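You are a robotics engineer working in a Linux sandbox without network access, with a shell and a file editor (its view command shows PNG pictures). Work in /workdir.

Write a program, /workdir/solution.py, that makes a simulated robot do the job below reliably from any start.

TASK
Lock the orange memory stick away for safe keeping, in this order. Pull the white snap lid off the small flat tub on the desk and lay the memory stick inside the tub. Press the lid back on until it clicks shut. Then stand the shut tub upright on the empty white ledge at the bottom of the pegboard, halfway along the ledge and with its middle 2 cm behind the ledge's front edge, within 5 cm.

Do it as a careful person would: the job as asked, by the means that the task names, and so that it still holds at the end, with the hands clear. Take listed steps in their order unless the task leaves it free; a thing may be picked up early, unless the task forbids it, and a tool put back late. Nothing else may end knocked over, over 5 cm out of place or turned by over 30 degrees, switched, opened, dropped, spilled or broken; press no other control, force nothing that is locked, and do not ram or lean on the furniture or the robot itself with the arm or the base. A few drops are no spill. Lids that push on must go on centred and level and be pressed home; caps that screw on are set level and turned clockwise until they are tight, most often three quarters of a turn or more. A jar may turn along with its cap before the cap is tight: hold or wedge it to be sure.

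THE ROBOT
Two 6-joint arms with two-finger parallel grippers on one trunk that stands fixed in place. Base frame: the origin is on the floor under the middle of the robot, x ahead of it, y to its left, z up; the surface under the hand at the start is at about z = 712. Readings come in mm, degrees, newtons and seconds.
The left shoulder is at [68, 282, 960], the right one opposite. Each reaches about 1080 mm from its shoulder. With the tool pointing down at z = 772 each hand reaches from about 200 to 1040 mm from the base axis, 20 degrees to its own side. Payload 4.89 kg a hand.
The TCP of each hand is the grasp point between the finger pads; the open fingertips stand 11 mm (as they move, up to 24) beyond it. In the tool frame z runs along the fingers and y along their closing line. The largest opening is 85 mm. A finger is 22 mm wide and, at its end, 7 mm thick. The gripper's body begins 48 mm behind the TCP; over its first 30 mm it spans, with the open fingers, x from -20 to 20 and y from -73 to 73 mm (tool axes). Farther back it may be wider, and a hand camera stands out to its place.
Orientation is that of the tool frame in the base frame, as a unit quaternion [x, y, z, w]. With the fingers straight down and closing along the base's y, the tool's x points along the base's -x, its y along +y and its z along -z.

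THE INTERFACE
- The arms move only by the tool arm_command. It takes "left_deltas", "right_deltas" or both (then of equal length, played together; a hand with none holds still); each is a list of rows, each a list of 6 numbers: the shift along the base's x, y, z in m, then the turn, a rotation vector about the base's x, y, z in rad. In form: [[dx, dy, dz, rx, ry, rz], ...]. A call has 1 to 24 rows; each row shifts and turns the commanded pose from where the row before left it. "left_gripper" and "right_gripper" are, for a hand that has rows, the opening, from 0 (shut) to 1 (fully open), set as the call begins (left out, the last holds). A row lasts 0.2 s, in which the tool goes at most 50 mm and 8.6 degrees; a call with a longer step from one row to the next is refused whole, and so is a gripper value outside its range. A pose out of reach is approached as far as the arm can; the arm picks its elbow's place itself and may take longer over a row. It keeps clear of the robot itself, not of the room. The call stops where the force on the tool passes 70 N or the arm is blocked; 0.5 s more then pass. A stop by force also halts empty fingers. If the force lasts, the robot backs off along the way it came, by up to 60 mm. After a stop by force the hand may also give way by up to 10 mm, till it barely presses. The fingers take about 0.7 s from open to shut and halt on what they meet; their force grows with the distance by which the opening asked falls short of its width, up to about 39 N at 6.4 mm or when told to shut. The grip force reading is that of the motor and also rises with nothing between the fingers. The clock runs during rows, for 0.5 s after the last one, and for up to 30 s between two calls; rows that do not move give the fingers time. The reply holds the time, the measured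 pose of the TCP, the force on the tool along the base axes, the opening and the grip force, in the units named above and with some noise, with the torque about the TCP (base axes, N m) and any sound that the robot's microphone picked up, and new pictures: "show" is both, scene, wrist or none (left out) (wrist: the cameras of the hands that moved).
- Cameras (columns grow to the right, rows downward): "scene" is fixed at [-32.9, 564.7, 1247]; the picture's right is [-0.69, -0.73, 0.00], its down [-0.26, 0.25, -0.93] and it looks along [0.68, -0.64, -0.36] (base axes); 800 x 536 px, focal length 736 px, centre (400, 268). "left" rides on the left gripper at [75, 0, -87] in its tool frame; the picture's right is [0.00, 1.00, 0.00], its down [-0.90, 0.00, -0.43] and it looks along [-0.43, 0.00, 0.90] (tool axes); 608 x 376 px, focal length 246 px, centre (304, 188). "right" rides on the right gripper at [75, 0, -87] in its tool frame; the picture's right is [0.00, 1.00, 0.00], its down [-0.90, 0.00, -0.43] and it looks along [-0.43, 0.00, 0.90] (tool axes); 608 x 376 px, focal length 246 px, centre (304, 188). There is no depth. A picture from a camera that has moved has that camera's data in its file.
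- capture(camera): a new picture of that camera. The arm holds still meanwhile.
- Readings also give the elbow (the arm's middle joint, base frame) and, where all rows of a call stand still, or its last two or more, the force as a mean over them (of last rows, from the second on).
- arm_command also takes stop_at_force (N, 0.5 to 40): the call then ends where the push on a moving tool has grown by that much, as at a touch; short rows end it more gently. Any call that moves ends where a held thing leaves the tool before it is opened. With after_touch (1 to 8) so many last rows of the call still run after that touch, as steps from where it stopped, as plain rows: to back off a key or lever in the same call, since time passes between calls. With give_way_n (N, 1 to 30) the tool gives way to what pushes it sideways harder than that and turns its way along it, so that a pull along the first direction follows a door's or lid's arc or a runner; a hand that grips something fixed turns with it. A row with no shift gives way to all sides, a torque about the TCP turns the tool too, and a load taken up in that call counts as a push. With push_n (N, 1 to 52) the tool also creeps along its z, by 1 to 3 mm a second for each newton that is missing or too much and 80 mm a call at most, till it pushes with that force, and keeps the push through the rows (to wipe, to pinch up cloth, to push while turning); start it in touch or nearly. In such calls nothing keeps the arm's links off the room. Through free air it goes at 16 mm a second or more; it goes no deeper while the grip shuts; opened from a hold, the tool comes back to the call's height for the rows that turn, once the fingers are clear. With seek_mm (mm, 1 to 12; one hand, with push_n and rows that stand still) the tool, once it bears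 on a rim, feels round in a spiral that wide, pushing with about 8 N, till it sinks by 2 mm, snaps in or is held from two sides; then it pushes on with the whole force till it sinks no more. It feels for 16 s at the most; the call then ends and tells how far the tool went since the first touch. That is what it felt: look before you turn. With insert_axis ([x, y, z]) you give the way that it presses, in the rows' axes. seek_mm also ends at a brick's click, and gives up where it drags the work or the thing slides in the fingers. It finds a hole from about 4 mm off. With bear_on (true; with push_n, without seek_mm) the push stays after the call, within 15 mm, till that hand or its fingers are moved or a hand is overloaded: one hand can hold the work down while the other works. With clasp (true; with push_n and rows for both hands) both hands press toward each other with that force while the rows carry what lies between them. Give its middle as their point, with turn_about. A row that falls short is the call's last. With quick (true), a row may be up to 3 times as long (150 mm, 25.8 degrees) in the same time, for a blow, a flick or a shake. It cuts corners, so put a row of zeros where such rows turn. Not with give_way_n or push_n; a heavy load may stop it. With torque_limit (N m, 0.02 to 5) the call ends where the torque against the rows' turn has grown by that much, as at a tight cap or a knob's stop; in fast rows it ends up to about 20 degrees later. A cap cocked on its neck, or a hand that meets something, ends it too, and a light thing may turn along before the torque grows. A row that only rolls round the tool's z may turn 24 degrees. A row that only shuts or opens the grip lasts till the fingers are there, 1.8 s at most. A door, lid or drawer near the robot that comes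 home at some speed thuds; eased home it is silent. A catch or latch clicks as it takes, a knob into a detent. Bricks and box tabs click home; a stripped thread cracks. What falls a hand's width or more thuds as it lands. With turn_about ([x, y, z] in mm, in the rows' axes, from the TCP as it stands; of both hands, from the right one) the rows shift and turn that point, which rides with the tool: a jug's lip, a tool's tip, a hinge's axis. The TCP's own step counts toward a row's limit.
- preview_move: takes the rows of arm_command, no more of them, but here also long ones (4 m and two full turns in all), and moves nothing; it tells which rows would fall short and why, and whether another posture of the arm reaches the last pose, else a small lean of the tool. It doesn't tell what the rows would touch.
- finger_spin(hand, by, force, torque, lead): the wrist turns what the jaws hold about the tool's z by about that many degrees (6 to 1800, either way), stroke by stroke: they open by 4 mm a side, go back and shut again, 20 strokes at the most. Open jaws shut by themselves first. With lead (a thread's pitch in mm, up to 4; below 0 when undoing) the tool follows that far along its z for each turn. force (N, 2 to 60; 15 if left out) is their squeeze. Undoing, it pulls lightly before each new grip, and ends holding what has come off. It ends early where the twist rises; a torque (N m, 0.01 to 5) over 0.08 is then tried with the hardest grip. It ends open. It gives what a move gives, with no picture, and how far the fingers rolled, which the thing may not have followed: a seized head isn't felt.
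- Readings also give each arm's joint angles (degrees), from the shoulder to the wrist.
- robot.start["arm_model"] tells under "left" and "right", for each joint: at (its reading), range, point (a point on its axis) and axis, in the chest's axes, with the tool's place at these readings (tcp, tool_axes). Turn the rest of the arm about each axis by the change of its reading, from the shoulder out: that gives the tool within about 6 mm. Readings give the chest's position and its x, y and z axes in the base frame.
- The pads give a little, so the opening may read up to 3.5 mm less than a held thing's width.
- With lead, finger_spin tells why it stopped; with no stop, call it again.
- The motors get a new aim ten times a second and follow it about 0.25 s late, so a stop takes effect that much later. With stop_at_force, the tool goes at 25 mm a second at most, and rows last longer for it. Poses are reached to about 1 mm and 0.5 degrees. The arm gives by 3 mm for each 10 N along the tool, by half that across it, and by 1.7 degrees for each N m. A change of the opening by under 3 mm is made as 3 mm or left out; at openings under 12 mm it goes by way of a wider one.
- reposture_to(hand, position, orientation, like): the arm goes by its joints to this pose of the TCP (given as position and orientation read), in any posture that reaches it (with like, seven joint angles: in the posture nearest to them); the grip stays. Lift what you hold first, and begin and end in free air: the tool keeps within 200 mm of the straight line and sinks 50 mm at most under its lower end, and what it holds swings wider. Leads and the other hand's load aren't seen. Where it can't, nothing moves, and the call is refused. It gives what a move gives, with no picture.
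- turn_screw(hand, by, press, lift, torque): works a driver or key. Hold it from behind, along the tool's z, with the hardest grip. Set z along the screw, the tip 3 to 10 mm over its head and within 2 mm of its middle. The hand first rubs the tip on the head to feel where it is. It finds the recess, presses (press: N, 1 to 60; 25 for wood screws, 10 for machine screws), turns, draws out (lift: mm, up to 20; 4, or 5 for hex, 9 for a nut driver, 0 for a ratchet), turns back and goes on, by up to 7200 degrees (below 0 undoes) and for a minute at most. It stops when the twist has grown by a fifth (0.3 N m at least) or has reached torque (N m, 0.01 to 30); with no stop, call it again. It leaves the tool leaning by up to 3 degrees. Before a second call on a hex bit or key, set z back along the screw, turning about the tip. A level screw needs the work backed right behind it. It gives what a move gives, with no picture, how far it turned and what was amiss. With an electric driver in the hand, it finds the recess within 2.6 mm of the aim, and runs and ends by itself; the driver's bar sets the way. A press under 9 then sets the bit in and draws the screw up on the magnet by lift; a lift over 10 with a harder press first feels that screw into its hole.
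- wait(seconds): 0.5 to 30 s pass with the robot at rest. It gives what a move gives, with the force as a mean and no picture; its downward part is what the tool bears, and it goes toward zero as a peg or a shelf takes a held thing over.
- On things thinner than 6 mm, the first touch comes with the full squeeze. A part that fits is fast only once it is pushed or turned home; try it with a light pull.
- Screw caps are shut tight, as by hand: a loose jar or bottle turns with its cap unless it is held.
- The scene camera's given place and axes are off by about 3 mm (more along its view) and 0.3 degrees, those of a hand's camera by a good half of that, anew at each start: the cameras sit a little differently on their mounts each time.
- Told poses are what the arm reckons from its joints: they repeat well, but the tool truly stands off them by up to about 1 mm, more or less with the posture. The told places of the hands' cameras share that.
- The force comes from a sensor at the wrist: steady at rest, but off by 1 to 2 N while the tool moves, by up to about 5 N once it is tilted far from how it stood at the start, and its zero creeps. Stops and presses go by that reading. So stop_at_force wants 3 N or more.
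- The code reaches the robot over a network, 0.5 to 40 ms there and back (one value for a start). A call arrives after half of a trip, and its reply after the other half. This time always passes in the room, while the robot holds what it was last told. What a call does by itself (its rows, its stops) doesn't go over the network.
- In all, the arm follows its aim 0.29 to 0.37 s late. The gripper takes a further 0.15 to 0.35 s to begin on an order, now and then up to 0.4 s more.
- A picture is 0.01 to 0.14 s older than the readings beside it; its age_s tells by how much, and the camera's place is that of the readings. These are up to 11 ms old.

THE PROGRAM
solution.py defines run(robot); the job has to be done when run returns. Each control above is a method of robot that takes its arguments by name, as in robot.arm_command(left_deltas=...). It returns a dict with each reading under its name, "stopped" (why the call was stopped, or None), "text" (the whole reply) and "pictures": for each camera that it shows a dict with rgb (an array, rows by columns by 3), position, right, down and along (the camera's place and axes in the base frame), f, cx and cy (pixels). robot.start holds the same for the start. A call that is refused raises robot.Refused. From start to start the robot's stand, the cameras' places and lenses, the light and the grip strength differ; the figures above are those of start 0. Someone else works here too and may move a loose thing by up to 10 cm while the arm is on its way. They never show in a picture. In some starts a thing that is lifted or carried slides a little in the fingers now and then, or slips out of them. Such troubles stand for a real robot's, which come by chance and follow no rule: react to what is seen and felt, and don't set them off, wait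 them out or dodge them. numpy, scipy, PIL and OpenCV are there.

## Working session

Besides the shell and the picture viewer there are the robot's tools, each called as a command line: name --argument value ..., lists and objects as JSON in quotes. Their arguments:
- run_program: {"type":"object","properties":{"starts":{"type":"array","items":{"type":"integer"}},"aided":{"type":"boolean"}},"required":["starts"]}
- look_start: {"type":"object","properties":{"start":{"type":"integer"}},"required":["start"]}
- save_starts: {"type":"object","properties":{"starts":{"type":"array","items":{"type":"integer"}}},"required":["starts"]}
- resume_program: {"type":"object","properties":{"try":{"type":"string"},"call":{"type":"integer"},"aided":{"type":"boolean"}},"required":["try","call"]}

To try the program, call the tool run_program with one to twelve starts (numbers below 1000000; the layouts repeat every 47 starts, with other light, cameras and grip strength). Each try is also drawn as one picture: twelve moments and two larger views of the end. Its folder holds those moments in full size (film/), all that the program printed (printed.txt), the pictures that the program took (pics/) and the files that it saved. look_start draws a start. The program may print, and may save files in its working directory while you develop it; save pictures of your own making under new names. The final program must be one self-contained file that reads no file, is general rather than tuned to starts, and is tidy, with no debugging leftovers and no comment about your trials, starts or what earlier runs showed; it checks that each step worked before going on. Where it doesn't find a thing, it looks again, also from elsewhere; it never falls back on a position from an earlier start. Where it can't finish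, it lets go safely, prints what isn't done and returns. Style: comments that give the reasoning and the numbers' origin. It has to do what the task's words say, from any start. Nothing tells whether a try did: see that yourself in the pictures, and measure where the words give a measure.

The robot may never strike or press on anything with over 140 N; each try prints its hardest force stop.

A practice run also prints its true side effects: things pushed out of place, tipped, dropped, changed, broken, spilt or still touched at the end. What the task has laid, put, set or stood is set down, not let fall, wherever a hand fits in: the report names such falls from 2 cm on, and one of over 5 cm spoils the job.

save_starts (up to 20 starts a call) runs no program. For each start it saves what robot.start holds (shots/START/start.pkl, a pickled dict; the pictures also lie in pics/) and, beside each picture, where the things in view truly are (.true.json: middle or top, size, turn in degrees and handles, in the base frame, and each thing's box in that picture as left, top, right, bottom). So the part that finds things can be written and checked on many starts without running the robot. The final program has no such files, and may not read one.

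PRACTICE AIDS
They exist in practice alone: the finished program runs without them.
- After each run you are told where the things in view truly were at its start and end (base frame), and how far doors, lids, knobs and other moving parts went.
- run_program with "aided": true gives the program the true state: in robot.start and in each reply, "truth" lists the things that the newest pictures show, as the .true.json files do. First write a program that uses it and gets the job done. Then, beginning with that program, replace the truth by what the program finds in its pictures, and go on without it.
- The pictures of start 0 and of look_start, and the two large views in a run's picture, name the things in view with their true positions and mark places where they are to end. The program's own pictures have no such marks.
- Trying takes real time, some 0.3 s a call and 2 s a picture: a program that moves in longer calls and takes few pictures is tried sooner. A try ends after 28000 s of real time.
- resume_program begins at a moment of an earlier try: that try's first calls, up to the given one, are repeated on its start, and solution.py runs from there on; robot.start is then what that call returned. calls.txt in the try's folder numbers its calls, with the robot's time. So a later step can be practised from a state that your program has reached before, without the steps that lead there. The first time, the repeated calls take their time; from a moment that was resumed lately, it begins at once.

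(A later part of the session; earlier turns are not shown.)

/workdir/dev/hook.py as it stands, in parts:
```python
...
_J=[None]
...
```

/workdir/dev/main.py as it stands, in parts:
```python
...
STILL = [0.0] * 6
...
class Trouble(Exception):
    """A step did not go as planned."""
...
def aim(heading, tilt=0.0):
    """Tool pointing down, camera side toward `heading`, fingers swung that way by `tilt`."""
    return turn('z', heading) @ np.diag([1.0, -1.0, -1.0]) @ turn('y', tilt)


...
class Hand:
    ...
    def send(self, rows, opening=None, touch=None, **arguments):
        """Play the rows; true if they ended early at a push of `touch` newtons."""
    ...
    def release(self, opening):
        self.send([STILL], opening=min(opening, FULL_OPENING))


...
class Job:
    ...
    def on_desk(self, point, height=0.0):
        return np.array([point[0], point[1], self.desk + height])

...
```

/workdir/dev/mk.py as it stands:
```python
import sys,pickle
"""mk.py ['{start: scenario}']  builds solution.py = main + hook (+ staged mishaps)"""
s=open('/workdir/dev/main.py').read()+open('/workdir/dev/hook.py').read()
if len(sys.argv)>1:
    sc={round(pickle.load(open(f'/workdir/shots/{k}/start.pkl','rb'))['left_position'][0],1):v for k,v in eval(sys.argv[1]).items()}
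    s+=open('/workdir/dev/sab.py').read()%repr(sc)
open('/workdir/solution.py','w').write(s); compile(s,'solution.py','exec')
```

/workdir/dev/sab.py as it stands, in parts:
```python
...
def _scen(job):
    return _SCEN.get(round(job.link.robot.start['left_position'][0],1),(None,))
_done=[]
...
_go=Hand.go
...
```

run_program --starts '[4,8,3,112,113,114,115,116,117,118,119,120]' --aided true

```text
start 4: the program ran to its end; ended at 216 s after 149 calls; force stops 0; side effects: none; picture: runs/020_start4/film.png
truly, at the start (base frame, mm): flat clear tub middle [550.0, 0.0, 724.0], turned -90.0 degrees; memory stick middle [480.0, -179.0, 716.0], turned 0.0 degrees; big pegboard ledge top [924.0, 53.0, 916.0], turned -90.0 degrees; coloured pencil middle [910.0, -271.0, 1020.0], turned -146.0 degrees; coloured pencil middle [910.0, -251.0, 1020.0], turned -133.0 degrees; coloured pencil middle [916.0, -278.0, 1019.0], turned -155.0 degrees; coloured pencil middle [910.0, -234.0, 1020.0], turned -141.0 degrees; coloured pencil middle [920.0, -247.0, 1020.0], turned -8.0 degrees; coloured pencil middle [923.0, -264.0, 1017.0], turned 143.0 degrees; coloured pencil middle [910.0, -213.0, 1020.0], turned -167.0 degrees; felt pen middle [912.0, -432.0, 1017.0], turned -52.0 degrees; coloured pencil middle [917.0, -221.0, 1019.0], turned 117.0 degrees; felt pen middle [912.0, -447.0, 1017.0], turned 122.0 degrees; paint brush middle [909.0, -278.0, 1267.0], turned 146.0 degrees; paint brush middle [909.0, -262.0, 1267.0], turned 174.0 degrees; felt pen middle [928.0, -425.0, 1011.0], turned -117.0 degrees
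truly, at the end (base frame, mm): flat clear tub middle [923.0, 52.0, 928.0], turned -83.0 degrees; memory stick middle [922.0, 73.0, 925.0], turned -20.0 degrees; big pegboard ledge top [924.0, 53.0, 916.0], turned -90.0 degrees; flat tub lid middle [923.0, 52.0, 948.0], turned -83.0 degrees; sticker pack middle [966.0, 113.0, 1148.0], turned -90.0 degrees; coloured pencil middle [910.0, -213.0, 1020.0], turned -167.0 degrees; coloured pencil middle [924.0, -206.0, 1016.0], turned -135.0 degrees; coloured pencil middle [917.0, -221.0, 1019.0], turned 117.0 degrees; coloured pencil middle [910.0, -234.0, 1020.0], turned -141.0 degrees; coloured pencil middle [910.0, -251.0, 1020.0], turned -133.0 degrees; coloured pencil middle [920.0, -247.0, 1020.0], turned -8.0 degrees; jute pouch middle [935.0, -242.0, 1022.0], turned -90.0 degrees; coloured pencil middle [954.0, -233.0, 1022.0], turned -10.0 degrees; coloured pencil middle [923.0, -264.0, 1017.0], turned 143.0 degrees; coloured pencil middle [910.0, -271.0, 1020.0], turned -146.0 degrees; coloured pencil middle [952.0, -253.0, 1022.0], turned 95.0 degrees
193 Setback: STAGED ('ledge', (0, 0, 0)).
216 Done: the stick is in the shut tub, and the tub stands on the ledge.

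start 8: the program ran to its end; ended at 216 s after 151 calls; force stops 0; side effects: none; picture: runs/020_start8/film.png
truly, at the start (base frame, mm): flat clear tub middle [550.0, 50.0, 724.0], turned -90.0 degrees; memory stick middle [480.0, -129.0, 716.0], turned 0.0 degrees; big pegboard ledge top [924.0, 103.0, 916.0], turned -90.0 degrees; paint brush middle [914.0, -204.0, 1265.0], turned 18.0 degrees; paint brush middle [912.0, -159.0, 1282.0], turned -132.0 degrees; paint brush middle [926.0, -164.0, 1270.0], turned -123.0 degrees; jute pouch middle [935.0, -198.0, 1258.0], turned -90.0 degrees; coloured pencil middle [910.0, -201.0, 1020.0], turned -133.0 degrees; coloured pencil middle [910.0, -163.0, 1020.0], turned -167.0 degrees; coloured pencil middle [923.0, -214.0, 1017.0], turned 143.0 degrees; coloured pencil middle [924.0, -156.0, 1016.0], turned -135.0 degrees; spotted washi tape middle [420.0, 250.0, 719.0], turned -90.0 degrees; paint brush middle [952.0, -207.0, 1290.0], turned 25.0 degrees
truly, at the end (base frame, mm): flat clear tub middle [926.0, 105.0, 928.0], turned -81.0 degrees; memory stick middle [941.0, 115.0, 925.0], turned 9.0 degrees; big pegboard ledge top [924.0, 103.0, 916.0], turned -90.0 degrees; flat tub lid middle [926.0, 105.0, 948.0], turned -81.0 degrees; sticker pack middle [966.0, 163.0, 1148.0], turned -90.0 degrees; coloured pencil middle [910.0, -163.0, 1020.0], turned -167.0 degrees; coloured pencil middle [924.0, -156.0, 1016.0], turned -135.0 degrees; postcard middle [965.0, 9.0, 1222.0], turned -90.0 degrees; felt pen middle [912.0, 375.0, 1010.0], turned 56.0 degrees; felt pen middle [927.0, 375.0, 1014.0], turned 152.0 degrees; felt pen middle [929.0, 386.0, 1007.0], turned -165.0 degrees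; felt pen middle [912.0, 405.0, 1014.0], turned 50.0 degrees; coloured pencil middle [910.0, -201.0, 1020.0], turned -133.0 degrees; felt pen middle [925.0, 401.0, 1010.0], turned -103.0 degrees; jute pouch middle [935.0, -192.0, 1022.0], turned -90.0 degrees; felt pen middle [939.0, 396.0, 1010.0], turned -89.0 degrees
194 Setback: STAGED ('ledge', (-8, 0, 0)).
216 Done: the stick is in the shut tub, and the tub stands on the ledge.

start 3: the program ran to its end; ended at 229 s after 164 calls; force stops 0; side effects: none; picture: runs/020_start3/film.png
truly, at the start (base frame, mm): flat clear tub middle [550.0, 100.0, 724.0], turned -90.0 degrees; memory stick middle [480.0, -78.0, 716.0], turned 0.0 degrees; big pegboard ledge top [923.0, 153.0, 916.0], turned -90.0 degrees; felt pen middle [914.0, 410.0, 1254.0], turned 61.0 degrees
truly, at the end (base frame, mm): flat clear tub middle [922.0, 155.0, 928.0], turned -86.0 degrees; memory stick middle [938.0, 164.0, 925.0], turned 5.0 degrees; big pegboard ledge top [923.0, 153.0, 916.0], turned -90.0 degrees; flat tub lid middle [922.0, 155.0, 948.0], turned -87.0 degrees; sticker pack middle [965.0, 213.0, 1148.0], turned -90.0 degrees; coloured pencil middle [910.0, -113.0, 1020.0], turned -167.0 degrees; coloured pencil middle [924.0, -105.0, 1016.0], turned -135.0 degrees; postcard middle [965.0, 59.0, 1222.0], turned -90.0 degrees; coloured pencil middle [917.0, -120.0, 1019.0], turned 117.0 degrees; felt pen middle [927.0, 425.0, 1014.0], turned 152.0 degrees; coloured pencil middle [910.0, -134.0, 1020.0], turned -141.0 degrees; coloured pencil middle [910.0, -151.0, 1020.0], turned -133.0 degrees; jute pouch middle [935.0, -142.0, 1022.0], turned -90.0 degrees; coloured pencil middle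 [954.0, -133.0, 1022.0], turned -10.0 degrees; jute pouch middle [935.0, 457.0, 1022.0], turned -90.0 degrees; coloured pencil middle [923.0, -164.0, 1017.0], turned 143.0 degrees
122 Setback: left hand stopped in row 4 (left hand): the held thing left the tool.
207 Setback: STAGED ('ledge', (-3, 0, -15)).
229 Done: the stick is in the shut tub, and the tub stands on the ledge.

start 112: the program ran to its end; ended at 230 s after 160 calls; force stops 0; side effects: none; picture: runs/020_start112/film.png
truly, at the start (base frame, mm): flat clear tub middle [550.0, 100.0, 724.0], turned -90.0 degrees; memory stick middle [480.0, -78.0, 716.0], turned 0.0 degrees; big pegboard ledge top [923.0, 153.0, 916.0], turned -90.0 degrees; felt pen middle [913.0, 486.0, 1010.0], turned -100.0 degrees; jute pouch middle [935.0, 447.0, 1266.0], turned -90.0 degrees; jute pouch middle [935.0, 457.0, 1022.0], turned -90.0 degrees; coloured pencil middle [910.0, -113.0, 1020.0], turned -167.0 degrees; coloured pencil middle [910.0, -134.0, 1020.0], turned -141.0 degrees; coloured pencil middle [910.0, -151.0, 1020.0], turned -133.0 degrees; coloured pencil middle [910.0, -170.0, 1020.0], turned -146.0 degrees; coloured pencil middle [917.0, -120.0, 1019.0], turned 117.0 degrees; coloured pencil middle [920.0, -147.0, 1020.0], turned -8.0 degrees; coloured pencil middle [916.0, -178.0, 1019.0], turned -155.0 degrees; coloured pencil middle [924.0, -105.0, 1016.0], turned -135.0 degrees; coloured pencil middle [923.0, -164.0, 1017.0], turned 143.0 degrees; jute pouch middle [935.0, -142.0, 1022.0], turned -90.0 degrees
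truly, at the end (base frame, mm): big pegboard ledge top [923.0, 153.0, 916.0], turned -90.0 degrees; flat tub lid middle [921.0, 153.0, 948.0], turned -90.0 degrees; coloured pencil middle [917.0, -120.0, 1019.0], turned 117.0 degrees; coloured pencil middle [910.0, -134.0, 1020.0], turned -141.0 degrees; coloured pencil middle [910.0, -151.0, 1020.0], turned -133.0 degrees; coloured pencil middle [920.0, -147.0, 1020.0], turned -8.0 degrees; jute pouch middle [935.0, -142.0, 1022.0], turned -90.0 degrees; coloured pencil middle [954.0, -133.0, 1022.0], turned -10.0 degrees; jute pouch middle [935.0, 457.0, 1022.0], turned -90.0 degrees; coloured pencil middle [923.0, -164.0, 1017.0], turned 143.0 degrees; coloured pencil middle [910.0, -170.0, 1020.0], turned -146.0 degrees; coloured pencil middle [952.0, -153.0, 1022.0], turned 95.0 degrees; coloured pencil middle [916.0, -178.0, 1019.0], turned -155.0 degrees; felt pen middle [918.0, 425.0, 1257.0], turned 56.0 degrees; felt pen middle [913.0, 437.0, 1254.0], turned 53.0 degrees; jute pouch middle [935.0, -148.0, 1258.0], turned -90.0 degrees
118 Setback: the stick is no longer between the fingers.
230 Done: the stick is in the shut tub, and the tub stands on the ledge.

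start 113: the program ran to its end; ended at 214 s after 147 calls; force stops 0; side effects: none; picture: runs/020_start113/film.png
truly, at the start (base frame, mm): flat clear tub middle [550.0, 0.0, 724.0], turned -90.0 degrees; memory stick middle [480.0, -179.0, 716.0], turned 0.0 degrees; big pegboard ledge top [924.0, 53.0, 916.0], turned -90.0 degrees; jute pouch middle [935.0, 357.0, 1022.0], turned -90.0 degrees; sticker pack middle [966.0, 113.0, 1148.0], turned -90.0 degrees; coloured pencil middle [910.0, -234.0, 1020.0], turned -141.0 degrees; coloured pencil middle [910.0, -213.0, 1020.0], turned -167.0 degrees; coloured pencil middle [910.0, -251.0, 1020.0], turned -133.0 degrees; coloured pencil middle [910.0, -271.0, 1020.0], turned -146.0 degrees; coloured pencil middle [917.0, -221.0, 1019.0], turned 117.0 degrees; jute pouch middle [935.0, -248.0, 1258.0], turned -90.0 degrees; coloured pencil middle [916.0, -278.0, 1019.0], turned -155.0 degrees; coloured pencil middle [920.0, -247.0, 1020.0], turned -8.0 degrees; coloured pencil middle [924.0, -206.0, 1016.0], turned -135.0 degrees; coloured pencil middle [923.0, -264.0, 1017.0], turned 143.0 degrees
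truly, at the end (base frame, mm): flat clear tub middle [924.0, 54.0, 928.0], turned -89.0 degrees; memory stick middle [924.0, 61.0, 925.0], turned 1.0 degrees; big pegboard ledge top [924.0, 53.0, 916.0], turned -90.0 degrees; flat tub lid middle [924.0, 54.0, 948.0], turned -89.0 degrees; sticker pack middle [966.0, 113.0, 1148.0], turned -90.0 degrees; coloured pencil middle [910.0, -213.0, 1020.0], turned -167.0 degrees; coloured pencil middle [924.0, -206.0, 1016.0], turned -135.0 degrees; postcard middle [965.0, -41.0, 1222.0], turned -90.0 degrees; coloured pencil middle [917.0, -221.0, 1019.0], turned 117.0 degrees; jute pouch middle [935.0, -242.0, 1022.0], turned -90.0 degrees; coloured pencil middle [923.0, -264.0, 1017.0], turned 143.0 degrees; coloured pencil middle [910.0, -271.0, 1020.0], turned -146.0 degrees; coloured pencil middle [916.0, -278.0, 1019.0], turned -155.0 degrees; drawing compass middle [947.0, -30.0, 1344.0], turned -90.0 degrees
214 Done: the stick is in the shut tub, and the tub stands on the ledge.

start 114: the program ran to its end; ended at 210 s after 147 calls; force stops 0; side effects: none; picture: runs/020_start114/film.png
truly, at the start (base frame, mm): flat clear tub middle [550.0, 50.0, 724.0], turned -90.0 degrees; memory stick middle [480.0, -129.0, 716.0], turned 0.0 degrees; big pegboard ledge top [924.0, 103.0, 916.0], turned -90.0 degrees; coloured pencil middle [910.0, -184.0, 1020.0], turned -141.0 degrees; coloured pencil middle [910.0, -163.0, 1020.0], turned -167.0 degrees; coloured pencil middle [910.0, -201.0, 1020.0], turned -133.0 degrees; coloured pencil middle [910.0, -221.0, 1020.0], turned -146.0 degrees; coloured pencil middle [917.0, -171.0, 1019.0], turned 117.0 degrees; coloured pencil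 middle [916.0, -228.0, 1019.0], turned -155.0 degrees; coloured pencil middle [920.0, -197.0, 1020.0], turned -8.0 degrees; coloured pencil middle [924.0, -156.0, 1016.0], turned -135.0 degrees; coloured pencil middle [923.0, -214.0, 1017.0], turned 143.0 degrees; jute pouch middle [935.0, -198.0, 1258.0], turned -90.0 degrees; jute pouch middle [935.0, -192.0, 1022.0], turned -90.0 degrees; coloured pencil middle [954.0, -183.0, 1022.0], turned -10.0 degrees; flat tub lid middle [550.0, 50.0, 743.0], turned -90.0 degrees
truly, at the end (base frame, mm): flat clear tub middle [921.0, 104.0, 928.0], turned -91.0 degrees; memory stick middle [922.0, 110.0, 925.0], turned 0.0 degrees; big pegboard ledge top [924.0, 103.0, 916.0], turned -90.0 degrees; flat tub lid middle [921.0, 104.0, 948.0], turned -92.0 degrees; sticker pack middle [966.0, 163.0, 1148.0], turned -90.0 degrees; coloured pencil middle [910.0, -163.0, 1020.0], turned -167.0 degrees; coloured pencil middle [924.0, -156.0, 1016.0], turned -135.0 degrees; postcard middle [965.0, 9.0, 1222.0], turned -90.0 degrees; coloured pencil middle [917.0, -171.0, 1019.0], turned 117.0 degrees; coloured pencil middle [910.0, -184.0, 1020.0], turned -141.0 degrees; coloured pencil middle [910.0, -201.0, 1020.0], turned -133.0 degrees; coloured pencil middle [920.0, -197.0, 1020.0], turned -8.0 degrees; jute pouch middle [935.0, -192.0, 1022.0], turned -90.0 degrees; coloured pencil middle [954.0, -183.0, 1022.0], turned -10.0 degrees; jute pouch middle [935.0, 407.0, 1022.0], turned -90.0 degrees; coloured pencil middle [923.0, -214.0, 1017.0], turned 143.0 degrees
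210 Done: the stick is in the shut tub, and the tub stands on the ledge.

start 115: the program ran to its end; ended at 223 s after 151 calls; force stops 0; side effects: none; picture: runs/020_start115/film.png
truly, at the start (base frame, mm): flat clear tub middle [550.0, 100.0, 724.0], turned -90.0 degrees; memory stick middle [480.0, -79.0, 716.0], turned 0.0 degrees; big pegboard ledge top [924.0, 153.0, 916.0], turned -90.0 degrees; jute pouch middle [935.0, -148.0, 1258.0], turned -90.0 degrees; coloured pencil middle [910.0, -171.0, 1020.0], turned -146.0 degrees; coloured pencil middle [910.0, -151.0, 1020.0], turned -133.0 degrees; coloured pencil middle [910.0, -134.0, 1020.0], turned -141.0 degrees; coloured pencil middle [916.0, -178.0, 1019.0], turned -155.0 degrees; coloured pencil middle [910.0, -113.0, 1020.0], turned -167.0 degrees; coloured pencil middle [920.0, -147.0, 1020.0], turned -8.0 degrees; coloured pencil middle [917.0, -121.0, 1019.0], turned 117.0 degrees; coloured pencil middle [923.0, -164.0, 1017.0], turned 143.0 degrees; coloured pencil middle [924.0, -106.0, 1016.0], turned -135.0 degrees
truly, at the end (base frame, mm): flat clear tub middle [920.0, 153.0, 928.0], turned -91.0 degrees; memory stick middle [922.0, 160.0, 925.0], turned 0.0 degrees; big pegboard ledge top [924.0, 153.0, 916.0], turned -90.0 degrees; flat tub lid middle [920.0, 153.0, 948.0], turned -90.0 degrees; sticker pack middle [966.0, 213.0, 1148.0], turned -90.0 degrees; coloured pencil middle [910.0, -113.0, 1020.0], turned -167.0 degrees; coloured pencil middle [924.0, -106.0, 1016.0], turned -135.0 degrees; postcard middle [965.0, 59.0, 1222.0], turned -90.0 degrees; coloured pencil middle [917.0, -121.0, 1019.0], turned 117.0 degrees; coloured pencil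 middle [910.0, -134.0, 1020.0], turned -141.0 degrees; felt pen middle [929.0, 436.0, 1007.0], turned -165.0 degrees; felt pen middle [912.0, 455.0, 1014.0], turned 50.0 degrees; coloured pencil middle [910.0, -151.0, 1020.0], turned -133.0 degrees; jute pouch middle [935.0, -142.0, 1022.0], turned -90.0 degrees; jute pouch middle [935.0, 457.0, 1022.0], turned -90.0 degrees; felt pen middle [912.0, 470.0, 1014.0], turned -99.0 degrees
222 Done: the stick is in the shut tub, and the tub stands on the ledge.

start 116: the program ran to its end; ended at 216 s after 151 calls; force stops 0; side effects: none; picture: runs/020_start116/film.png
truly, at the start (base frame, mm): flat clear tub middle [550.0, 0.0, 724.0], turned -90.0 degrees; memory stick middle [480.0, -179.0, 716.0], turned 0.0 degrees; big pegboard ledge top [924.0, 53.0, 916.0], turned -90.0 degrees; felt pen middle [914.0, 310.0, 1254.0], turned 61.0 degrees; felt pen middle [918.0, 325.0, 1257.0], turned 56.0 degrees; jute pouch middle [935.0, -248.0, 1258.0], turned -90.0 degrees; coloured pencil middle [910.0, -234.0, 1020.0], turned -141.0 degrees; coloured pencil middle [910.0, -251.0, 1020.0], turned -133.0 degrees; coloured pencil middle [910.0, -213.0, 1020.0], turned -167.0 degrees; coloured pencil middle [910.0, -271.0, 1020.0], turned -146.0 degrees; jute pouch middle [935.0, 346.0, 1266.0], turned -90.0 degrees; coloured pencil middle [916.0, -278.0, 1019.0], turned -155.0 degrees; coloured pencil middle [917.0, -221.0, 1019.0], turned 117.0 degrees; coloured pencil middle [920.0, -247.0, 1020.0], turned -8.0 degrees
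truly, at the end (base frame, mm): flat clear tub middle [922.0, 53.0, 928.0], turned -91.0 degrees; memory stick middle [926.0, 59.0, 925.0], turned -1.0 degrees; big pegboard ledge top [924.0, 53.0, 916.0], turned -90.0 degrees; flat tub lid middle [922.0, 53.0, 948.0], turned -90.0 degrees; sticker pack middle [966.0, 113.0, 1148.0], turned -90.0 degrees; coloured pencil middle [910.0, -213.0, 1020.0], turned -167.0 degrees; coloured pencil middle [924.0, -206.0, 1016.0], turned -135.0 degrees; postcard middle [965.0, -41.0, 1222.0], turned -90.0 degrees; coloured pencil middle [917.0, -221.0, 1019.0], turned 117.0 degrees; coloured pencil middle [910.0, -234.0, 1020.0], turned -141.0 degrees; coloured pencil middle [910.0, -251.0, 1020.0], turned -133.0 degrees; coloured pencil middle [920.0, -247.0, 1020.0], turned -8.0 degrees; jute pouch middle [935.0, -242.0, 1022.0], turned -90.0 degrees; coloured pencil middle [954.0, -233.0, 1022.0], turned -10.0 degrees; coloured pencil middle [923.0, -264.0, 1017.0], turned 143.0 degrees; coloured pencil middle [910.0, -271.0, 1020.0], turned -146.0 degrees
216 Done: the stick is in the shut tub, and the tub stands on the ledge.

start 117: the program ran to its end; ended at 211 s after 148 calls; force stops 0; side effects: none; picture: runs/020_start117/film.png
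truly, at the start (base frame, mm): flat clear tub middle [550.0, 50.0, 724.0], turned -90.0 degrees; memory stick middle [480.0, -128.0, 716.0], turned 0.0 degrees; big pegboard ledge top [923.0, 103.0, 916.0], turned -90.0 degrees; coloured pencil middle [910.0, -163.0, 1020.0], turned -167.0 degrees; coloured pencil middle [910.0, -184.0, 1020.0], turned -141.0 degrees; coloured pencil middle [910.0, -201.0, 1020.0], turned -133.0 degrees; paint brush middle [910.0, -227.0, 1267.0], turned 146.0 degrees; coloured pencil middle [910.0, -220.0, 1020.0], turned -146.0 degrees; coloured pencil middle [917.0, -170.0, 1019.0], turned 117.0 degrees; coloured pencil middle [920.0, -197.0, 1020.0], turned -8.0 degrees; coloured pencil middle [916.0, -228.0, 1019.0], turned -155.0 degrees; coloured pencil middle [924.0, -155.0, 1016.0], turned -135.0 degrees; jute pouch middle [935.0, -198.0, 1258.0], turned -90.0 degrees; coloured pencil middle [923.0, -214.0, 1017.0], turned 143.0 degrees; paint brush middle [926.0, -236.0, 1264.0], turned -114.0 degrees; jute pouch middle [935.0, -192.0, 1022.0], turned -90.0 degrees
truly, at the end (base frame, mm): flat clear tub middle [923.0, 104.0, 928.0], turned -90.0 degrees; memory stick middle [926.0, 110.0, 925.0], turned 1.0 degrees; big pegboard ledge top [923.0, 103.0, 916.0], turned -90.0 degrees; flat tub lid middle [923.0, 104.0, 948.0], turned -90.0 degrees; sticker pack middle [965.0, 163.0, 1148.0], turned -90.0 degrees; coloured pencil middle [910.0, -163.0, 1020.0], turned -167.0 degrees; coloured pencil middle [924.0, -155.0, 1016.0], turned -135.0 degrees; postcard middle [965.0, 9.0, 1222.0], turned -90.0 degrees; coloured pencil middle [917.0, -170.0, 1019.0], turned 117.0 degrees; coloured pencil middle [910.0,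 -184.0, 1020.0], turned -141.0 degrees; coloured pencil middle [920.0, -197.0, 1020.0], turned -8.0 degrees; coloured pencil middle [910.0, -201.0, 1020.0], turned -133.0 degrees; jute pouch middle [935.0, -192.0, 1022.0], turned -90.0 degrees; coloured pencil middle [954.0, -183.0, 1022.0], turned -10.0 degrees; coloured pencil middle [923.0, -214.0, 1017.0], turned 143.0 degrees; coloured pencil middle [910.0, -220.0, 1020.0], turned -146.0 degrees
211 Done: the stick is in the shut tub, and the tub stands on the ledge.

start 118: the program ran to its end; ended at 217 s after 148 calls; force stops 0; side effects: none; picture: runs/020_start118/film.png
truly, at the start (base frame, mm): flat clear tub middle [550.0, 100.0, 724.0], turned -90.0 degrees; memory stick middle [480.0, -79.0, 716.0], turned 0.0 degrees; big pegboard ledge top [924.0, 153.0, 916.0], turned -90.0 degrees; jute pouch middle [935.0, 457.0, 1022.0], turned -90.0 degrees; coloured pencil middle [910.0, -171.0, 1020.0], turned -146.0 degrees; coloured pencil middle [916.0, -178.0, 1019.0], turned -155.0 degrees; coloured pencil middle [910.0, -151.0, 1020.0], turned -133.0 degrees; felt pen middle [912.0, -332.0, 1017.0], turned -52.0 degrees; coloured pencil middle [910.0, -134.0, 1020.0], turned -141.0 degrees; felt pen middle [912.0, -347.0, 1017.0], turned 122.0 degrees; coloured pencil middle [923.0, -164.0, 1017.0], turned 143.0 degrees; sticker pack middle [966.0, 213.0, 1148.0], turned -90.0 degrees; coloured pencil middle [910.0, -113.0, 1020.0], turned -167.0 degrees; jute pouch middle [935.0, -148.0, 1258.0], turned -90.0 degrees; coloured pencil middle [917.0, -121.0, 1019.0], turned 117.0 degrees; felt pen middle [911.0, -378.0, 1017.0], turned -41.0 degrees
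truly, at the end (base frame, mm): flat clear tub middle [922.0, 153.0, 928.0], turned -91.0 degrees; memory stick middle [925.0, 160.0, 925.0], turned 0.0 degrees; big pegboard ledge top [924.0, 153.0, 916.0], turned -90.0 degrees; flat tub lid middle [922.0, 153.0, 948.0], turned -91.0 degrees; sticker pack middle [966.0, 213.0, 1148.0], turned -90.0 degrees; postcard middle [965.0, 59.0, 1222.0], turned -90.0 degrees; jute pouch middle [935.0, -142.0, 1022.0], turned -90.0 degrees; coloured pencil middle [923.0, -164.0, 1017.0], turned 143.0 degrees; coloured pencil middle [910.0, -171.0, 1020.0], turned -146.0 degrees; coloured pencil middle [916.0, -178.0, 1019.0], turned -155.0 degrees; drawing compass middle [947.0, 70.0, 1344.0], turned -90.0 degrees; jute pouch middle [935.0, -148.0, 1258.0], turned -90.0 degrees
217 Done: the stick is in the shut tub, and the tub stands on the ledge.

start 119: the program ran to its end; ended at 216 s after 149 calls; force stops 0; side effects: none; picture: runs/020_start119/film.png
truly, at the start (base frame, mm): flat clear tub middle [550.0, 0.0, 724.0], turned -90.0 degrees; memory stick middle [480.0, -179.0, 716.0], turned 0.0 degrees; big pegboard ledge top [924.0, 53.0, 916.0], turned -90.0 degrees; felt pen middle [914.0, 310.0, 1254.0], turned 61.0 degrees; coloured pencil middle [910.0, -213.0, 1020.0], turned -167.0 degrees; coloured pencil middle [910.0, -234.0, 1020.0], turned -141.0 degrees; felt pen middle [913.0, 336.0, 1254.0], turned 53.0 degrees; jute pouch middle [935.0, -248.0, 1258.0], turned -90.0 degrees; coloured pencil middle [910.0, -251.0, 1020.0], turned -133.0 degrees; felt pen middle [918.0, 325.0, 1257.0], turned 56.0 degrees; felt pen middle [912.0, 351.0, 1258.0], turned 149.0 degrees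; coloured pencil middle [910.0, -271.0, 1020.0], turned -146.0 degrees; coloured pencil middle [917.0, -221.0, 1019.0], turned 117.0 degrees; coloured pencil middle [920.0, -247.0, 1020.0], turned -8.0 degrees; coloured pencil middle [916.0, -278.0, 1019.0], turned -155.0 degrees; coloured pencil middle [924.0, -206.0, 1016.0], turned -135.0 degrees
truly, at the end (base frame, mm): flat clear tub middle [925.0, 53.0, 928.0], turned -90.0 degrees; memory stick middle [929.0, 60.0, 925.0], turned 0.0 degrees; big pegboard ledge top [924.0, 53.0, 916.0], turned -90.0 degrees; flat tub lid middle [925.0, 53.0, 948.0], turned -90.0 degrees; sticker pack middle [966.0, 113.0, 1148.0], turned -90.0 degrees; coloured pencil middle [910.0, -213.0, 1020.0], turned -167.0 degrees; coloured pencil middle [924.0, -206.0, 1016.0], turned -135.0 degrees; postcard middle [965.0, -41.0, 1222.0], turned -90.0 degrees; felt pen middle [912.0, 325.0, 1010.0], turned 56.0 degrees; felt pen middle [927.0, 325.0, 1014.0], turned 152.0 degrees; felt pen middle [929.0, 336.0, 1007.0], turned -165.0 degrees; felt pen middle [912.0, 355.0, 1014.0], turned 50.0 degrees; felt pen middle [925.0, 351.0, 1010.0], turned -103.0 degrees; jute pouch middle [935.0, -242.0, 1022.0], turned -90.0 degrees; felt pen middle [912.0, 370.0, 1014.0], turned -99.0 degrees; jute pouch middle [935.0, 357.0, 1022.0], turned -90.0 degrees
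216 Done: the stick is in the shut tub, and the tub stands on the ledge.

start 120: the program ran to its end; ended at 209 s after 146 calls; force stops 0; side effects: none; picture: runs/020_start120/film.png
truly, at the start (base frame, mm): flat clear tub middle [550.0, 50.0, 724.0], turned -90.0 degrees; memory stick middle [480.0, -129.0, 716.0], turned 0.0 degrees; big pegboard ledge top [924.0, 103.0, 916.0], turned -90.0 degrees; coloured pencil middle [910.0, -184.0, 1020.0], turned -141.0 degrees; coloured pencil middle [910.0, -201.0, 1020.0], turned -133.0 degrees; coloured pencil middle [910.0, -221.0, 1020.0], turned -146.0 degrees; coloured pencil middle [910.0, -163.0, 1020.0], turned -167.0 degrees; coloured pencil middle [916.0, -228.0, 1019.0], turned -155.0 degrees; coloured pencil middle [917.0, -171.0, 1019.0], turned 117.0 degrees; coloured pencil middle [923.0, -214.0, 1017.0], turned 143.0 degrees; paint brush middle [909.0, -212.0, 1267.0], turned 174.0 degrees; coloured pencil middle [924.0, -156.0, 1016.0], turned -135.0 degrees; paint brush middle [909.0, -228.0, 1267.0], turned 146.0 degrees; paint brush middle [909.0, -168.0, 1267.0], turned -66.0 degrees; paint brush middle [908.0, -188.0, 1277.0], turned 89.0 degrees; paint brush middle [914.0, -204.0, 1265.0], turned 18.0 degrees
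truly, at the end (base frame, mm): flat clear tub middle [927.0, 102.0, 928.0], turned -91.0 degrees; memory stick middle [930.0, 108.0, 925.0], turned -1.0 degrees; big pegboard ledge top [924.0, 103.0, 916.0], turned -90.0 degrees; flat tub lid middle [927.0, 102.0, 948.0], turned -92.0 degrees; sticker pack middle [966.0, 163.0, 1148.0], turned -90.0 degrees; coloured pencil middle [910.0, -163.0, 1020.0], turned -167.0 degrees; coloured pencil middle [924.0, -156.0, 1016.0], turned -135.0 degrees; postcard middle [965.0, 9.0, 1222.0], turned -90.0 degrees; coloured pencil middle [917.0, -171.0, 1019.0], turned 117.0 degrees; coloured pencil middle [910.0, -184.0, 1020.0], turned -141.0 degrees; coloured pencil middle [910.0, -201.0, 1020.0], turned -133.0 degrees; jute pouch middle [935.0, -192.0, 1022.0], turned -90.0 degrees; coloured pencil middle [954.0, -183.0, 1022.0], turned -10.0 degrees; jute pouch middle [935.0, 407.0, 1022.0], turned -90.0 degrees; coloured pencil middle [923.0, -214.0, 1017.0], turned 143.0 degrees; coloured pencil middle [910.0, -221.0, 1020.0], turned -146.0 degrees
truly, parts that move: middle desk unit second drawer slides from 0 (shut) to 313 (open) mm: 0 at the start, 0 to 0 on the way, 0 at the end; middle desk unit third drawer slides from 0 (shut) to 313 (open) mm: 0 at the start, 0 to 0 on the way, 0 at the end; middle desk unit fourth drawer slides from 0 (shut) to 313 (open) mm: 0 at the start, 0 to 0 on the way, 0 at the end
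209 Done: the stick is in the shut tub, and the tub stands on the ledge.
```

```bash
cd /workdir; cat >> dev/sab.py <<'EOF'
_open=Job.open_tub
def _o(self):
    _open(self); sc=_scen(self)
    if sc[0] in ('lidfall','tubfall') and not _done:
        _done.append(1); h=self.hand
        if sc[0]=='lidfall':
            _go(h,h.pos+np.array(sc[1])); h.release(80); h.send([STILL]*4)
        else:
            _go(h,h.pos+25*self.SLOPE[:,2],step=10); _go(h,self.on_desk(self.holder.pos+[0,125,0],100),aim(90),step=20)
            _go(self.holder,self.holder.pos+np.array(sc[1])); self.holder.release(70); self.holder.send([STILL]*4)
        raise Trouble('STAGED %%s'%%(sc,))
Job.open_tub=_o
_hg=Hand.go
def _g3(self,pos=None,rot=None,step=40.0,opening=None,touch=None):
    j=_J[0]; sc=_scen(j)
    if sc[0]=='shutfall' and not _done and self.name=='right' and j.hand.holding and (touch==6)==sc[1]:
        _done.append(1); j.hand.release(80); j.hand.send([STILL]*4)
        if not sc[2]: j.hand.send([STILL]*2,opening=0); j.hand.squeezing=True
        else: raise Trouble('STAGED %%s'%%(sc,))
    return _hg(self,pos,rot,step,opening,touch)
Hand.go=_g3
EOF
python3 dev/mk.py "{4:('lidfall',(0,0,0)),8:('lidfall',(0,13,21)),3:('lidfall',(0,60,30)),17:('tubfall',(0,0,0)),1:('tubfall',(0,0,-12)),2:('shutfall',False,True),19:('shutfall',True,False)}"
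```

```text
(no output)
```

run_program --starts '[4,8,3,17,1,2,19]' --aided true

```text
start 4: the program ran to its end; ended at 215 s after 148 calls; force stops 0; side effects: none; picture: runs/021_start4/film.png
truly, at the start (base frame, mm): flat clear tub middle [550.0, 0.0, 724.0], turned -90.0 degrees; memory stick middle [480.0, -179.0, 716.0], turned 0.0 degrees; big pegboard ledge top [924.0, 53.0, 916.0], turned -90.0 degrees; coloured pencil middle [910.0, -271.0, 1020.0], turned -146.0 degrees; coloured pencil middle [910.0, -251.0, 1020.0], turned -133.0 degrees; coloured pencil middle [916.0, -278.0, 1019.0], turned -155.0 degrees; coloured pencil middle [910.0, -234.0, 1020.0], turned -141.0 degrees; coloured pencil middle [920.0, -247.0, 1020.0], turned -8.0 degrees; coloured pencil middle [923.0, -264.0, 1017.0], turned 143.0 degrees; coloured pencil middle [910.0, -213.0, 1020.0], turned -167.0 degrees; felt pen middle [912.0, -432.0, 1017.0], turned -52.0 degrees; coloured pencil middle [917.0, -221.0, 1019.0], turned 117.0 degrees; felt pen middle [912.0, -447.0, 1017.0], turned 122.0 degrees; paint brush middle [909.0, -278.0, 1267.0], turned 146.0 degrees; paint brush middle [909.0, -262.0, 1267.0], turned 174.0 degrees; felt pen middle [928.0, -425.0, 1011.0], turned -117.0 degrees
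truly, at the end (base frame, mm): flat clear tub middle [922.0, 53.0, 928.0], turned -91.0 degrees; memory stick middle [925.0, 59.0, 925.0], turned -2.0 degrees; big pegboard ledge top [924.0, 53.0, 916.0], turned -90.0 degrees; flat tub lid middle [922.0, 53.0, 948.0], turned -91.0 degrees; sticker pack middle [966.0, 113.0, 1148.0], turned -90.0 degrees; coloured pencil middle [910.0, -213.0, 1020.0], turned -167.0 degrees; coloured pencil middle [924.0, -206.0, 1016.0], turned -135.0 degrees; coloured pencil middle [917.0, -221.0, 1019.0], turned 117.0 degrees; coloured pencil middle [910.0, -234.0, 1020.0], turned -141.0 degrees; coloured pencil middle [910.0, -251.0, 1020.0], turned -133.0 degrees; coloured pencil middle [920.0, -247.0, 1020.0], turned -8.0 degrees; jute pouch middle [935.0, -242.0, 1022.0], turned -90.0 degrees; coloured pencil middle [954.0, -233.0, 1022.0], turned -10.0 degrees; coloured pencil middle [923.0, -264.0, 1017.0], turned 143.0 degrees; coloured pencil middle [910.0, -271.0, 1020.0], turned -146.0 degrees; coloured pencil middle [952.0, -253.0, 1022.0], turned 95.0 degrees
77 Setback: STAGED ('lidfall', (0, 0, 0)).
215 Done: the stick is in the shut tub, and the tub stands on the ledge.

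start 8: the program ran to its end; ended at 214 s after 149 calls; force stops 0; side effects: none; picture: runs/021_start8/film.png
truly, at the start (base frame, mm): flat clear tub middle [550.0, 50.0, 724.0], turned -90.0 degrees; memory stick middle [480.0, -129.0, 716.0], turned 0.0 degrees; big pegboard ledge top [924.0, 103.0, 916.0], turned -90.0 degrees; paint brush middle [914.0, -204.0, 1265.0], turned 18.0 degrees; paint brush middle [912.0, -159.0, 1282.0], turned -132.0 degrees; paint brush middle [926.0, -164.0, 1270.0], turned -123.0 degrees; jute pouch middle [935.0, -198.0, 1258.0], turned -90.0 degrees; coloured pencil middle [910.0, -201.0, 1020.0], turned -133.0 degrees; coloured pencil middle [910.0, -163.0, 1020.0], turned -167.0 degrees; coloured pencil middle [923.0, -214.0, 1017.0], turned 143.0 degrees; coloured pencil middle [924.0, -156.0, 1016.0], turned -135.0 degrees; spotted washi tape middle [420.0, 250.0, 719.0], turned -90.0 degrees; paint brush middle [952.0, -207.0, 1290.0], turned 25.0 degrees
truly, at the end (base frame, mm): flat clear tub middle [922.0, 103.0, 928.0], turned -92.0 degrees; memory stick middle [924.0, 107.0, 925.0], turned 1.0 degrees; big pegboard ledge top [924.0, 103.0, 916.0], turned -90.0 degrees; flat tub lid middle [922.0, 103.0, 948.0], turned -91.0 degrees; sticker pack middle [966.0, 163.0, 1148.0], turned -90.0 degrees; coloured pencil middle [910.0, -163.0, 1020.0], turned -167.0 degrees; coloured pencil middle [924.0, -156.0, 1016.0], turned -135.0 degrees; postcard middle [965.0, 9.0, 1222.0], turned -90.0 degrees; felt pen middle [912.0, 375.0, 1010.0], turned 56.0 degrees; felt pen middle [927.0, 375.0, 1014.0], turned 152.0 degrees; felt pen middle [929.0, 386.0, 1007.0], turned -165.0 degrees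; felt pen middle [912.0, 405.0, 1014.0], turned 50.0 degrees; coloured pencil middle [910.0, -201.0, 1020.0], turned -133.0 degrees; felt pen middle [925.0, 401.0, 1010.0], turned -103.0 degrees; jute pouch middle [935.0, -192.0, 1022.0], turned -90.0 degrees; felt pen middle [939.0, 396.0, 1010.0], turned -89.0 degrees
77 Setback: STAGED ('lidfall', (0, 13, 21)).
214 Done: the stick is in the shut tub, and the tub stands on the ledge.

start 3: the program ran to its end; ended at 283 s after 190 calls; force stops 0; side effects: none; picture: runs/021_start3/film.png
truly, at the start (base frame, mm): flat clear tub middle [550.0, 100.0, 724.0], turned -90.0 degrees; memory stick middle [480.0, -78.0, 716.0], turned 0.0 degrees; big pegboard ledge top [923.0, 153.0, 916.0], turned -90.0 degrees; felt pen middle [914.0, 410.0, 1254.0], turned 61.0 degrees
truly, at the end (base frame, mm): flat clear tub middle [921.0, 153.0, 928.0], turned -90.0 degrees; memory stick middle [923.0, 166.0, 925.0], turned -8.0 degrees; big pegboard ledge top [923.0, 153.0, 916.0], turned -90.0 degrees; flat tub lid middle [921.0, 153.0, 948.0], turned -89.0 degrees; sticker pack middle [965.0, 213.0, 1148.0], turned -90.0 degrees; coloured pencil middle [910.0, -113.0, 1020.0], turned -167.0 degrees; coloured pencil middle [924.0, -105.0, 1016.0], turned -135.0 degrees; postcard middle [965.0, 59.0, 1222.0], turned -90.0 degrees; coloured pencil middle [917.0, -120.0, 1019.0], turned 117.0 degrees; coloured pencil middle [910.0, -134.0, 1020.0], turned -141.0 degrees; coloured pencil middle [910.0, -151.0, 1020.0], turned -133.0 degrees; jute pouch middle [935.0, -142.0, 1022.0], turned -90.0 degrees; coloured pencil middle [954.0, -133.0, 1022.0], turned -10.0 degrees; jute pouch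 middle [935.0, 457.0, 1022.0], turned -90.0 degrees; coloured pencil middle [923.0, -164.0, 1017.0], turned 143.0 degrees; coloured pencil middle [910.0, -170.0, 1020.0], turned -146.0 degrees
78 Setback: STAGED ('lidfall', (0, 60, 30)).
118 Setback: the lid had to be slid clear.
194 Setback: the shut tub slid 19 mm and turned 25 degrees.
219 Setback: the shut tub slid 15 mm and turned 25 degrees.
283 Done: the stick is in the shut tub, and the tub stands on the ledge.

start 17: the program ran to its end; ended at 205 s after 143 calls; force stops 0; side effects: none; picture: runs/021_start17/film.png
truly, at the start (base frame, mm): flat clear tub middle [550.0, 50.0, 724.0], turned -90.0 degrees; memory stick middle [480.0, -129.0, 716.0], turned 0.0 degrees; big pegboard ledge top [924.0, 103.0, 916.0], turned -90.0 degrees; felt pen middle [912.0, 375.0, 1010.0], turned 56.0 degrees; jute pouch middle [935.0, 396.0, 1266.0], turned -90.0 degrees; felt pen middle [912.0, 405.0, 1014.0], turned 50.0 degrees; felt pen middle [912.0, 420.0, 1014.0], turned -99.0 degrees; felt pen middle [913.0, 436.0, 1010.0], turned -100.0 degrees; felt pen middle [927.0, 375.0, 1014.0], turned 152.0 degrees; felt pen middle [929.0, 386.0, 1007.0], turned -165.0 degrees; coloured pencil middle [910.0, -163.0, 1020.0], turned -167.0 degrees; coloured pencil middle [910.0, -184.0, 1020.0], turned -141.0 degrees; coloured pencil middle [910.0, -201.0, 1020.0], turned -133.0 degrees; coloured pencil middle [910.0, -221.0, 1020.0], turned -146.0 degrees; coloured pencil middle [917.0, -171.0, 1019.0], turned 117.0 degrees; jute pouch middle [935.0, 407.0, 1022.0], turned -90.0 degrees
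truly, at the end (base frame, mm): flat clear tub middle [923.0, 103.0, 928.0], turned -90.0 degrees; memory stick middle [924.0, 111.0, 925.0], turned -2.0 degrees; big pegboard ledge top [924.0, 103.0, 916.0], turned -90.0 degrees; flat tub lid middle [923.0, 103.0, 948.0], turned -90.0 degrees; sticker pack middle [966.0, 163.0, 1148.0], turned -90.0 degrees; coloured pencil middle [910.0, -163.0, 1020.0], turned -167.0 degrees; coloured pencil middle [924.0, -156.0, 1016.0], turned -135.0 degrees; postcard middle [965.0, 9.0, 1222.0], turned -90.0 degrees; felt pen middle [912.0, 375.0, 1010.0], turned 56.0 degrees; coloured pencil middle [917.0, -171.0, 1019.0], turned 117.0 degrees; felt pen middle [927.0, 375.0, 1014.0], turned 152.0 degrees; coloured pencil middle [910.0, -184.0, 1020.0], turned -141.0 degrees; felt pen middle [929.0, 386.0, 1007.0], turned -165.0 degrees; felt pen middle [912.0, 405.0, 1014.0], turned 50.0 degrees; coloured pencil middle [910.0, -201.0, 1020.0], turned -133.0 degrees; jute pouch middle [935.0, -192.0, 1022.0], turned -90.0 degrees
truly, parts that move: lower sixth clear drawer slides from 0 (shut) to 45 (open) mm: -0 at the start, -0 to -0 on the way, -0 at the end
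80 Setback: STAGED ('tubfall', (0, 0, 0)).
205 Done: the stick is in the shut tub, and the tub stands on the ledge.

start 1: the program ran to its end; ended at 236 s after 170 calls; force stops 0; side effects: none; picture: runs/021_start1/film.png
truly, at the start (base frame, mm): flat clear tub middle [550.0, 0.0, 724.0], turned -90.0 degrees; memory stick middle [480.0, -179.0, 716.0], turned 0.0 degrees; big pegboard ledge top [924.0, 53.0, 916.0], turned -90.0 degrees; coloured pencil middle [910.0, -271.0, 1020.0], turned -146.0 degrees; coloured pencil middle [916.0, -278.0, 1019.0], turned -155.0 degrees; coloured pencil middle [910.0, -251.0, 1020.0], turned -133.0 degrees; coloured pencil middle [923.0, -264.0, 1017.0], turned 143.0 degrees; coloured pencil middle [910.0, -234.0, 1020.0], turned -141.0 degrees; coloured pencil middle [920.0, -247.0, 1020.0], turned -8.0 degrees; jute pouch middle [935.0, -461.0, 1024.0], turned -90.0 degrees; jute pouch middle [935.0, -248.0, 1258.0], turned -90.0 degrees; coloured pencil middle [910.0, -213.0, 1020.0], turned -167.0 degrees; coloured pencil middle [917.0, -221.0, 1019.0], turned 117.0 degrees; coloured pencil middle [924.0, -206.0, 1016.0], turned -135.0 degrees; coloured pencil middle [952.0, -253.0, 1022.0], turned 95.0 degrees; jute pouch middle [935.0, -242.0, 1022.0], turned -90.0 degrees
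truly, at the end (base frame, mm): flat clear tub middle [923.0, 53.0, 928.0], turned -92.0 degrees; memory stick middle [924.0, 61.0, 925.0], turned -2.0 degrees; big pegboard ledge top [924.0, 53.0, 916.0], turned -90.0 degrees; flat tub lid middle [923.0, 53.0, 948.0], turned -91.0 degrees; sticker pack middle [966.0, 113.0, 1148.0], turned -90.0 degrees; coloured pencil middle [910.0, -213.0, 1020.0], turned -167.0 degrees; coloured pencil middle [924.0, -206.0, 1016.0], turned -135.0 degrees; postcard middle [965.0, -41.0, 1222.0], turned -90.0 degrees; coloured pencil middle [917.0, -221.0, 1019.0], turned 117.0 degrees; coloured pencil middle [910.0, -234.0, 1020.0], turned -141.0 degrees; coloured pencil middle [910.0, -251.0, 1020.0], turned -133.0 degrees; coloured pencil middle [920.0, -247.0, 1020.0], turned -8.0 degrees; jute pouch middle [935.0, -242.0, 1022.0], turned -90.0 degrees; coloured pencil middle [923.0, -264.0, 1017.0], turned 143.0 degrees; coloured pencil middle [910.0, -271.0, 1020.0], turned -146.0 degrees; coloured pencil middle [952.0, -253.0, 1022.0], turned 95.0 degrees
79 Setback: STAGED ('tubfall', (0, 0, -12)).
115 Setback: left hand stopped in row 5 (left hand): the held thing left the tool.
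128 Setback: the stick is no longer between the fingers.
236 Done: the stick is in the shut tub, and the tub stands on the ledge.

start 2: the program ran to its end; ended at 252 s after 180 calls; force stops 0; side effects: none; picture: runs/021_start2/film.png
truly, at the start (base frame, mm): flat clear tub middle [550.0, 50.0, 724.0], turned -90.0 degrees; memory stick middle [480.0, -128.0, 716.0], turned 0.0 degrees; big pegboard ledge top [923.0, 103.0, 916.0], turned -90.0 degrees; coloured pencil middle [910.0, -184.0, 1020.0], turned -141.0 degrees; coloured pencil middle [910.0, -163.0, 1020.0], turned -167.0 degrees; coloured pencil middle [910.0, -201.0, 1020.0], turned -133.0 degrees; coloured pencil middle [910.0, -220.0, 1020.0], turned -146.0 degrees; coloured pencil middle [917.0, -170.0, 1019.0], turned 117.0 degrees; coloured pencil middle [916.0, -228.0, 1019.0], turned -155.0 degrees; coloured pencil middle [923.0, -214.0, 1017.0], turned 143.0 degrees; coloured pencil middle [924.0, -155.0, 1016.0], turned -135.0 degrees; jute pouch middle [935.0, -198.0, 1258.0], turned -90.0 degrees; jute pouch middle [935.0, 407.0, 1022.0], turned -90.0 degrees; jute pouch middle [935.0, -192.0, 1022.0], turned -90.0 degrees; coloured pencil middle [952.0, -203.0, 1022.0], turned 95.0 degrees; coloured pencil middle [954.0, -183.0, 1022.0], turned -10.0 degrees
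truly, at the end (base frame, mm): flat clear tub middle [924.0, 102.0, 928.0], turned -90.0 degrees; memory stick middle [928.0, 123.0, 925.0], turned 1.0 degrees; big pegboard ledge top [923.0, 103.0, 916.0], turned -90.0 degrees; flat tub lid middle [924.0, 102.0, 948.0], turned -89.0 degrees; sticker pack middle [965.0, 163.0, 1148.0], turned -90.0 degrees; postcard middle [965.0, 9.0, 1222.0], turned -90.0 degrees; jute pouch middle [935.0, -192.0, 1022.0], turned -90.0 degrees; coloured pencil middle [923.0, -214.0, 1017.0], turned 143.0 degrees; coloured pencil middle [910.0, -220.0, 1020.0], turned -146.0 degrees; coloured pencil middle [916.0, -228.0, 1019.0], turned -155.0 degrees; drawing compass middle [947.0, 20.0, 1344.0], turned -90.0 degrees; jute pouch middle [935.0, -198.0, 1258.0], turned -90.0 degrees
61 Setback: STAGED ('shutfall', False, True).
188 Setback: the shut tub slid 20 mm and turned 27 degrees.
252 Done: the stick is in the shut tub, and the tub stands on the ledge.

start 19: the program ran to its end; ended at 265 s after 178 calls; force stops 0; side effects: none; picture: runs/021_start19/film.png
truly, at the start (base frame, mm): flat clear tub middle [550.0, 0.0, 724.0], turned -90.0 degrees; memory stick middle [480.0, -179.0, 716.0], turned 0.0 degrees; big pegboard ledge top [924.0, 53.0, 916.0], turned -90.0 degrees; coloured pencil middle [910.0, -234.0, 1020.0], turned -141.0 degrees; coloured pencil middle [910.0, -251.0, 1020.0], turned -133.0 degrees; coloured pencil middle [910.0, -271.0, 1020.0], turned -146.0 degrees; coloured pencil middle [910.0, -213.0, 1020.0], turned -167.0 degrees; jute pouch middle [935.0, -248.0, 1258.0], turned -90.0 degrees; coloured pencil middle [916.0, -278.0, 1019.0], turned -155.0 degrees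; coloured pencil middle [917.0, -221.0, 1019.0], turned 117.0 degrees; coloured pencil middle [923.0, -264.0, 1017.0], turned 143.0 degrees; coloured pencil middle [924.0, -206.0, 1016.0], turned -135.0 degrees; jute pouch middle [935.0, -242.0, 1022.0], turned -90.0 degrees; coloured pencil middle [952.0, -253.0, 1022.0], turned 95.0 degrees; coloured pencil middle [954.0, -233.0, 1022.0], turned -10.0 degrees; postcard middle [965.0, -41.0, 1222.0], turned -90.0 degrees
truly, at the end (base frame, mm): flat clear tub middle [920.0, 53.0, 928.0], turned -90.0 degrees; memory stick middle [921.0, 57.0, 925.0], turned -1.0 degrees; big pegboard ledge top [924.0, 53.0, 916.0], turned -90.0 degrees; flat tub lid middle [920.0, 53.0, 948.0], turned -90.0 degrees; sticker pack middle [966.0, 113.0, 1148.0], turned -90.0 degrees; coloured pencil middle [910.0, -213.0, 1020.0], turned -167.0 degrees; coloured pencil middle [924.0, -206.0, 1016.0], turned -135.0 degrees; postcard middle [965.0, -41.0, 1222.0], turned -90.0 degrees; felt pen middle [912.0, 325.0, 1010.0], turned 56.0 degrees; coloured pencil middle [917.0, -221.0, 1019.0], turned 117.0 degrees; felt pen middle [927.0, 325.0, 1014.0], turned 152.0 degrees; coloured pencil middle [910.0, -234.0, 1020.0], turned -141.0 degrees; felt pen middle [929.0, 336.0, 1007.0], turned -165.0 degrees; felt pen middle [912.0, 355.0, 1014.0], turned 50.0 degrees; coloured pencil middle [910.0, -251.0, 1020.0], turned -133.0 degrees; jute pouch middle [935.0, -242.0, 1022.0], turned -90.0 degrees
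truly, parts that move: lower sixth clear drawer slides from 0 (shut) to 45 (open) mm: -0 at the start, -0 to -0 on the way, -0 at the end
76 Setback: the right hand shut to 0 mm, not on the tub.
265 Done: the stick is in the shut tub, and the tub stands on the ledge.
```

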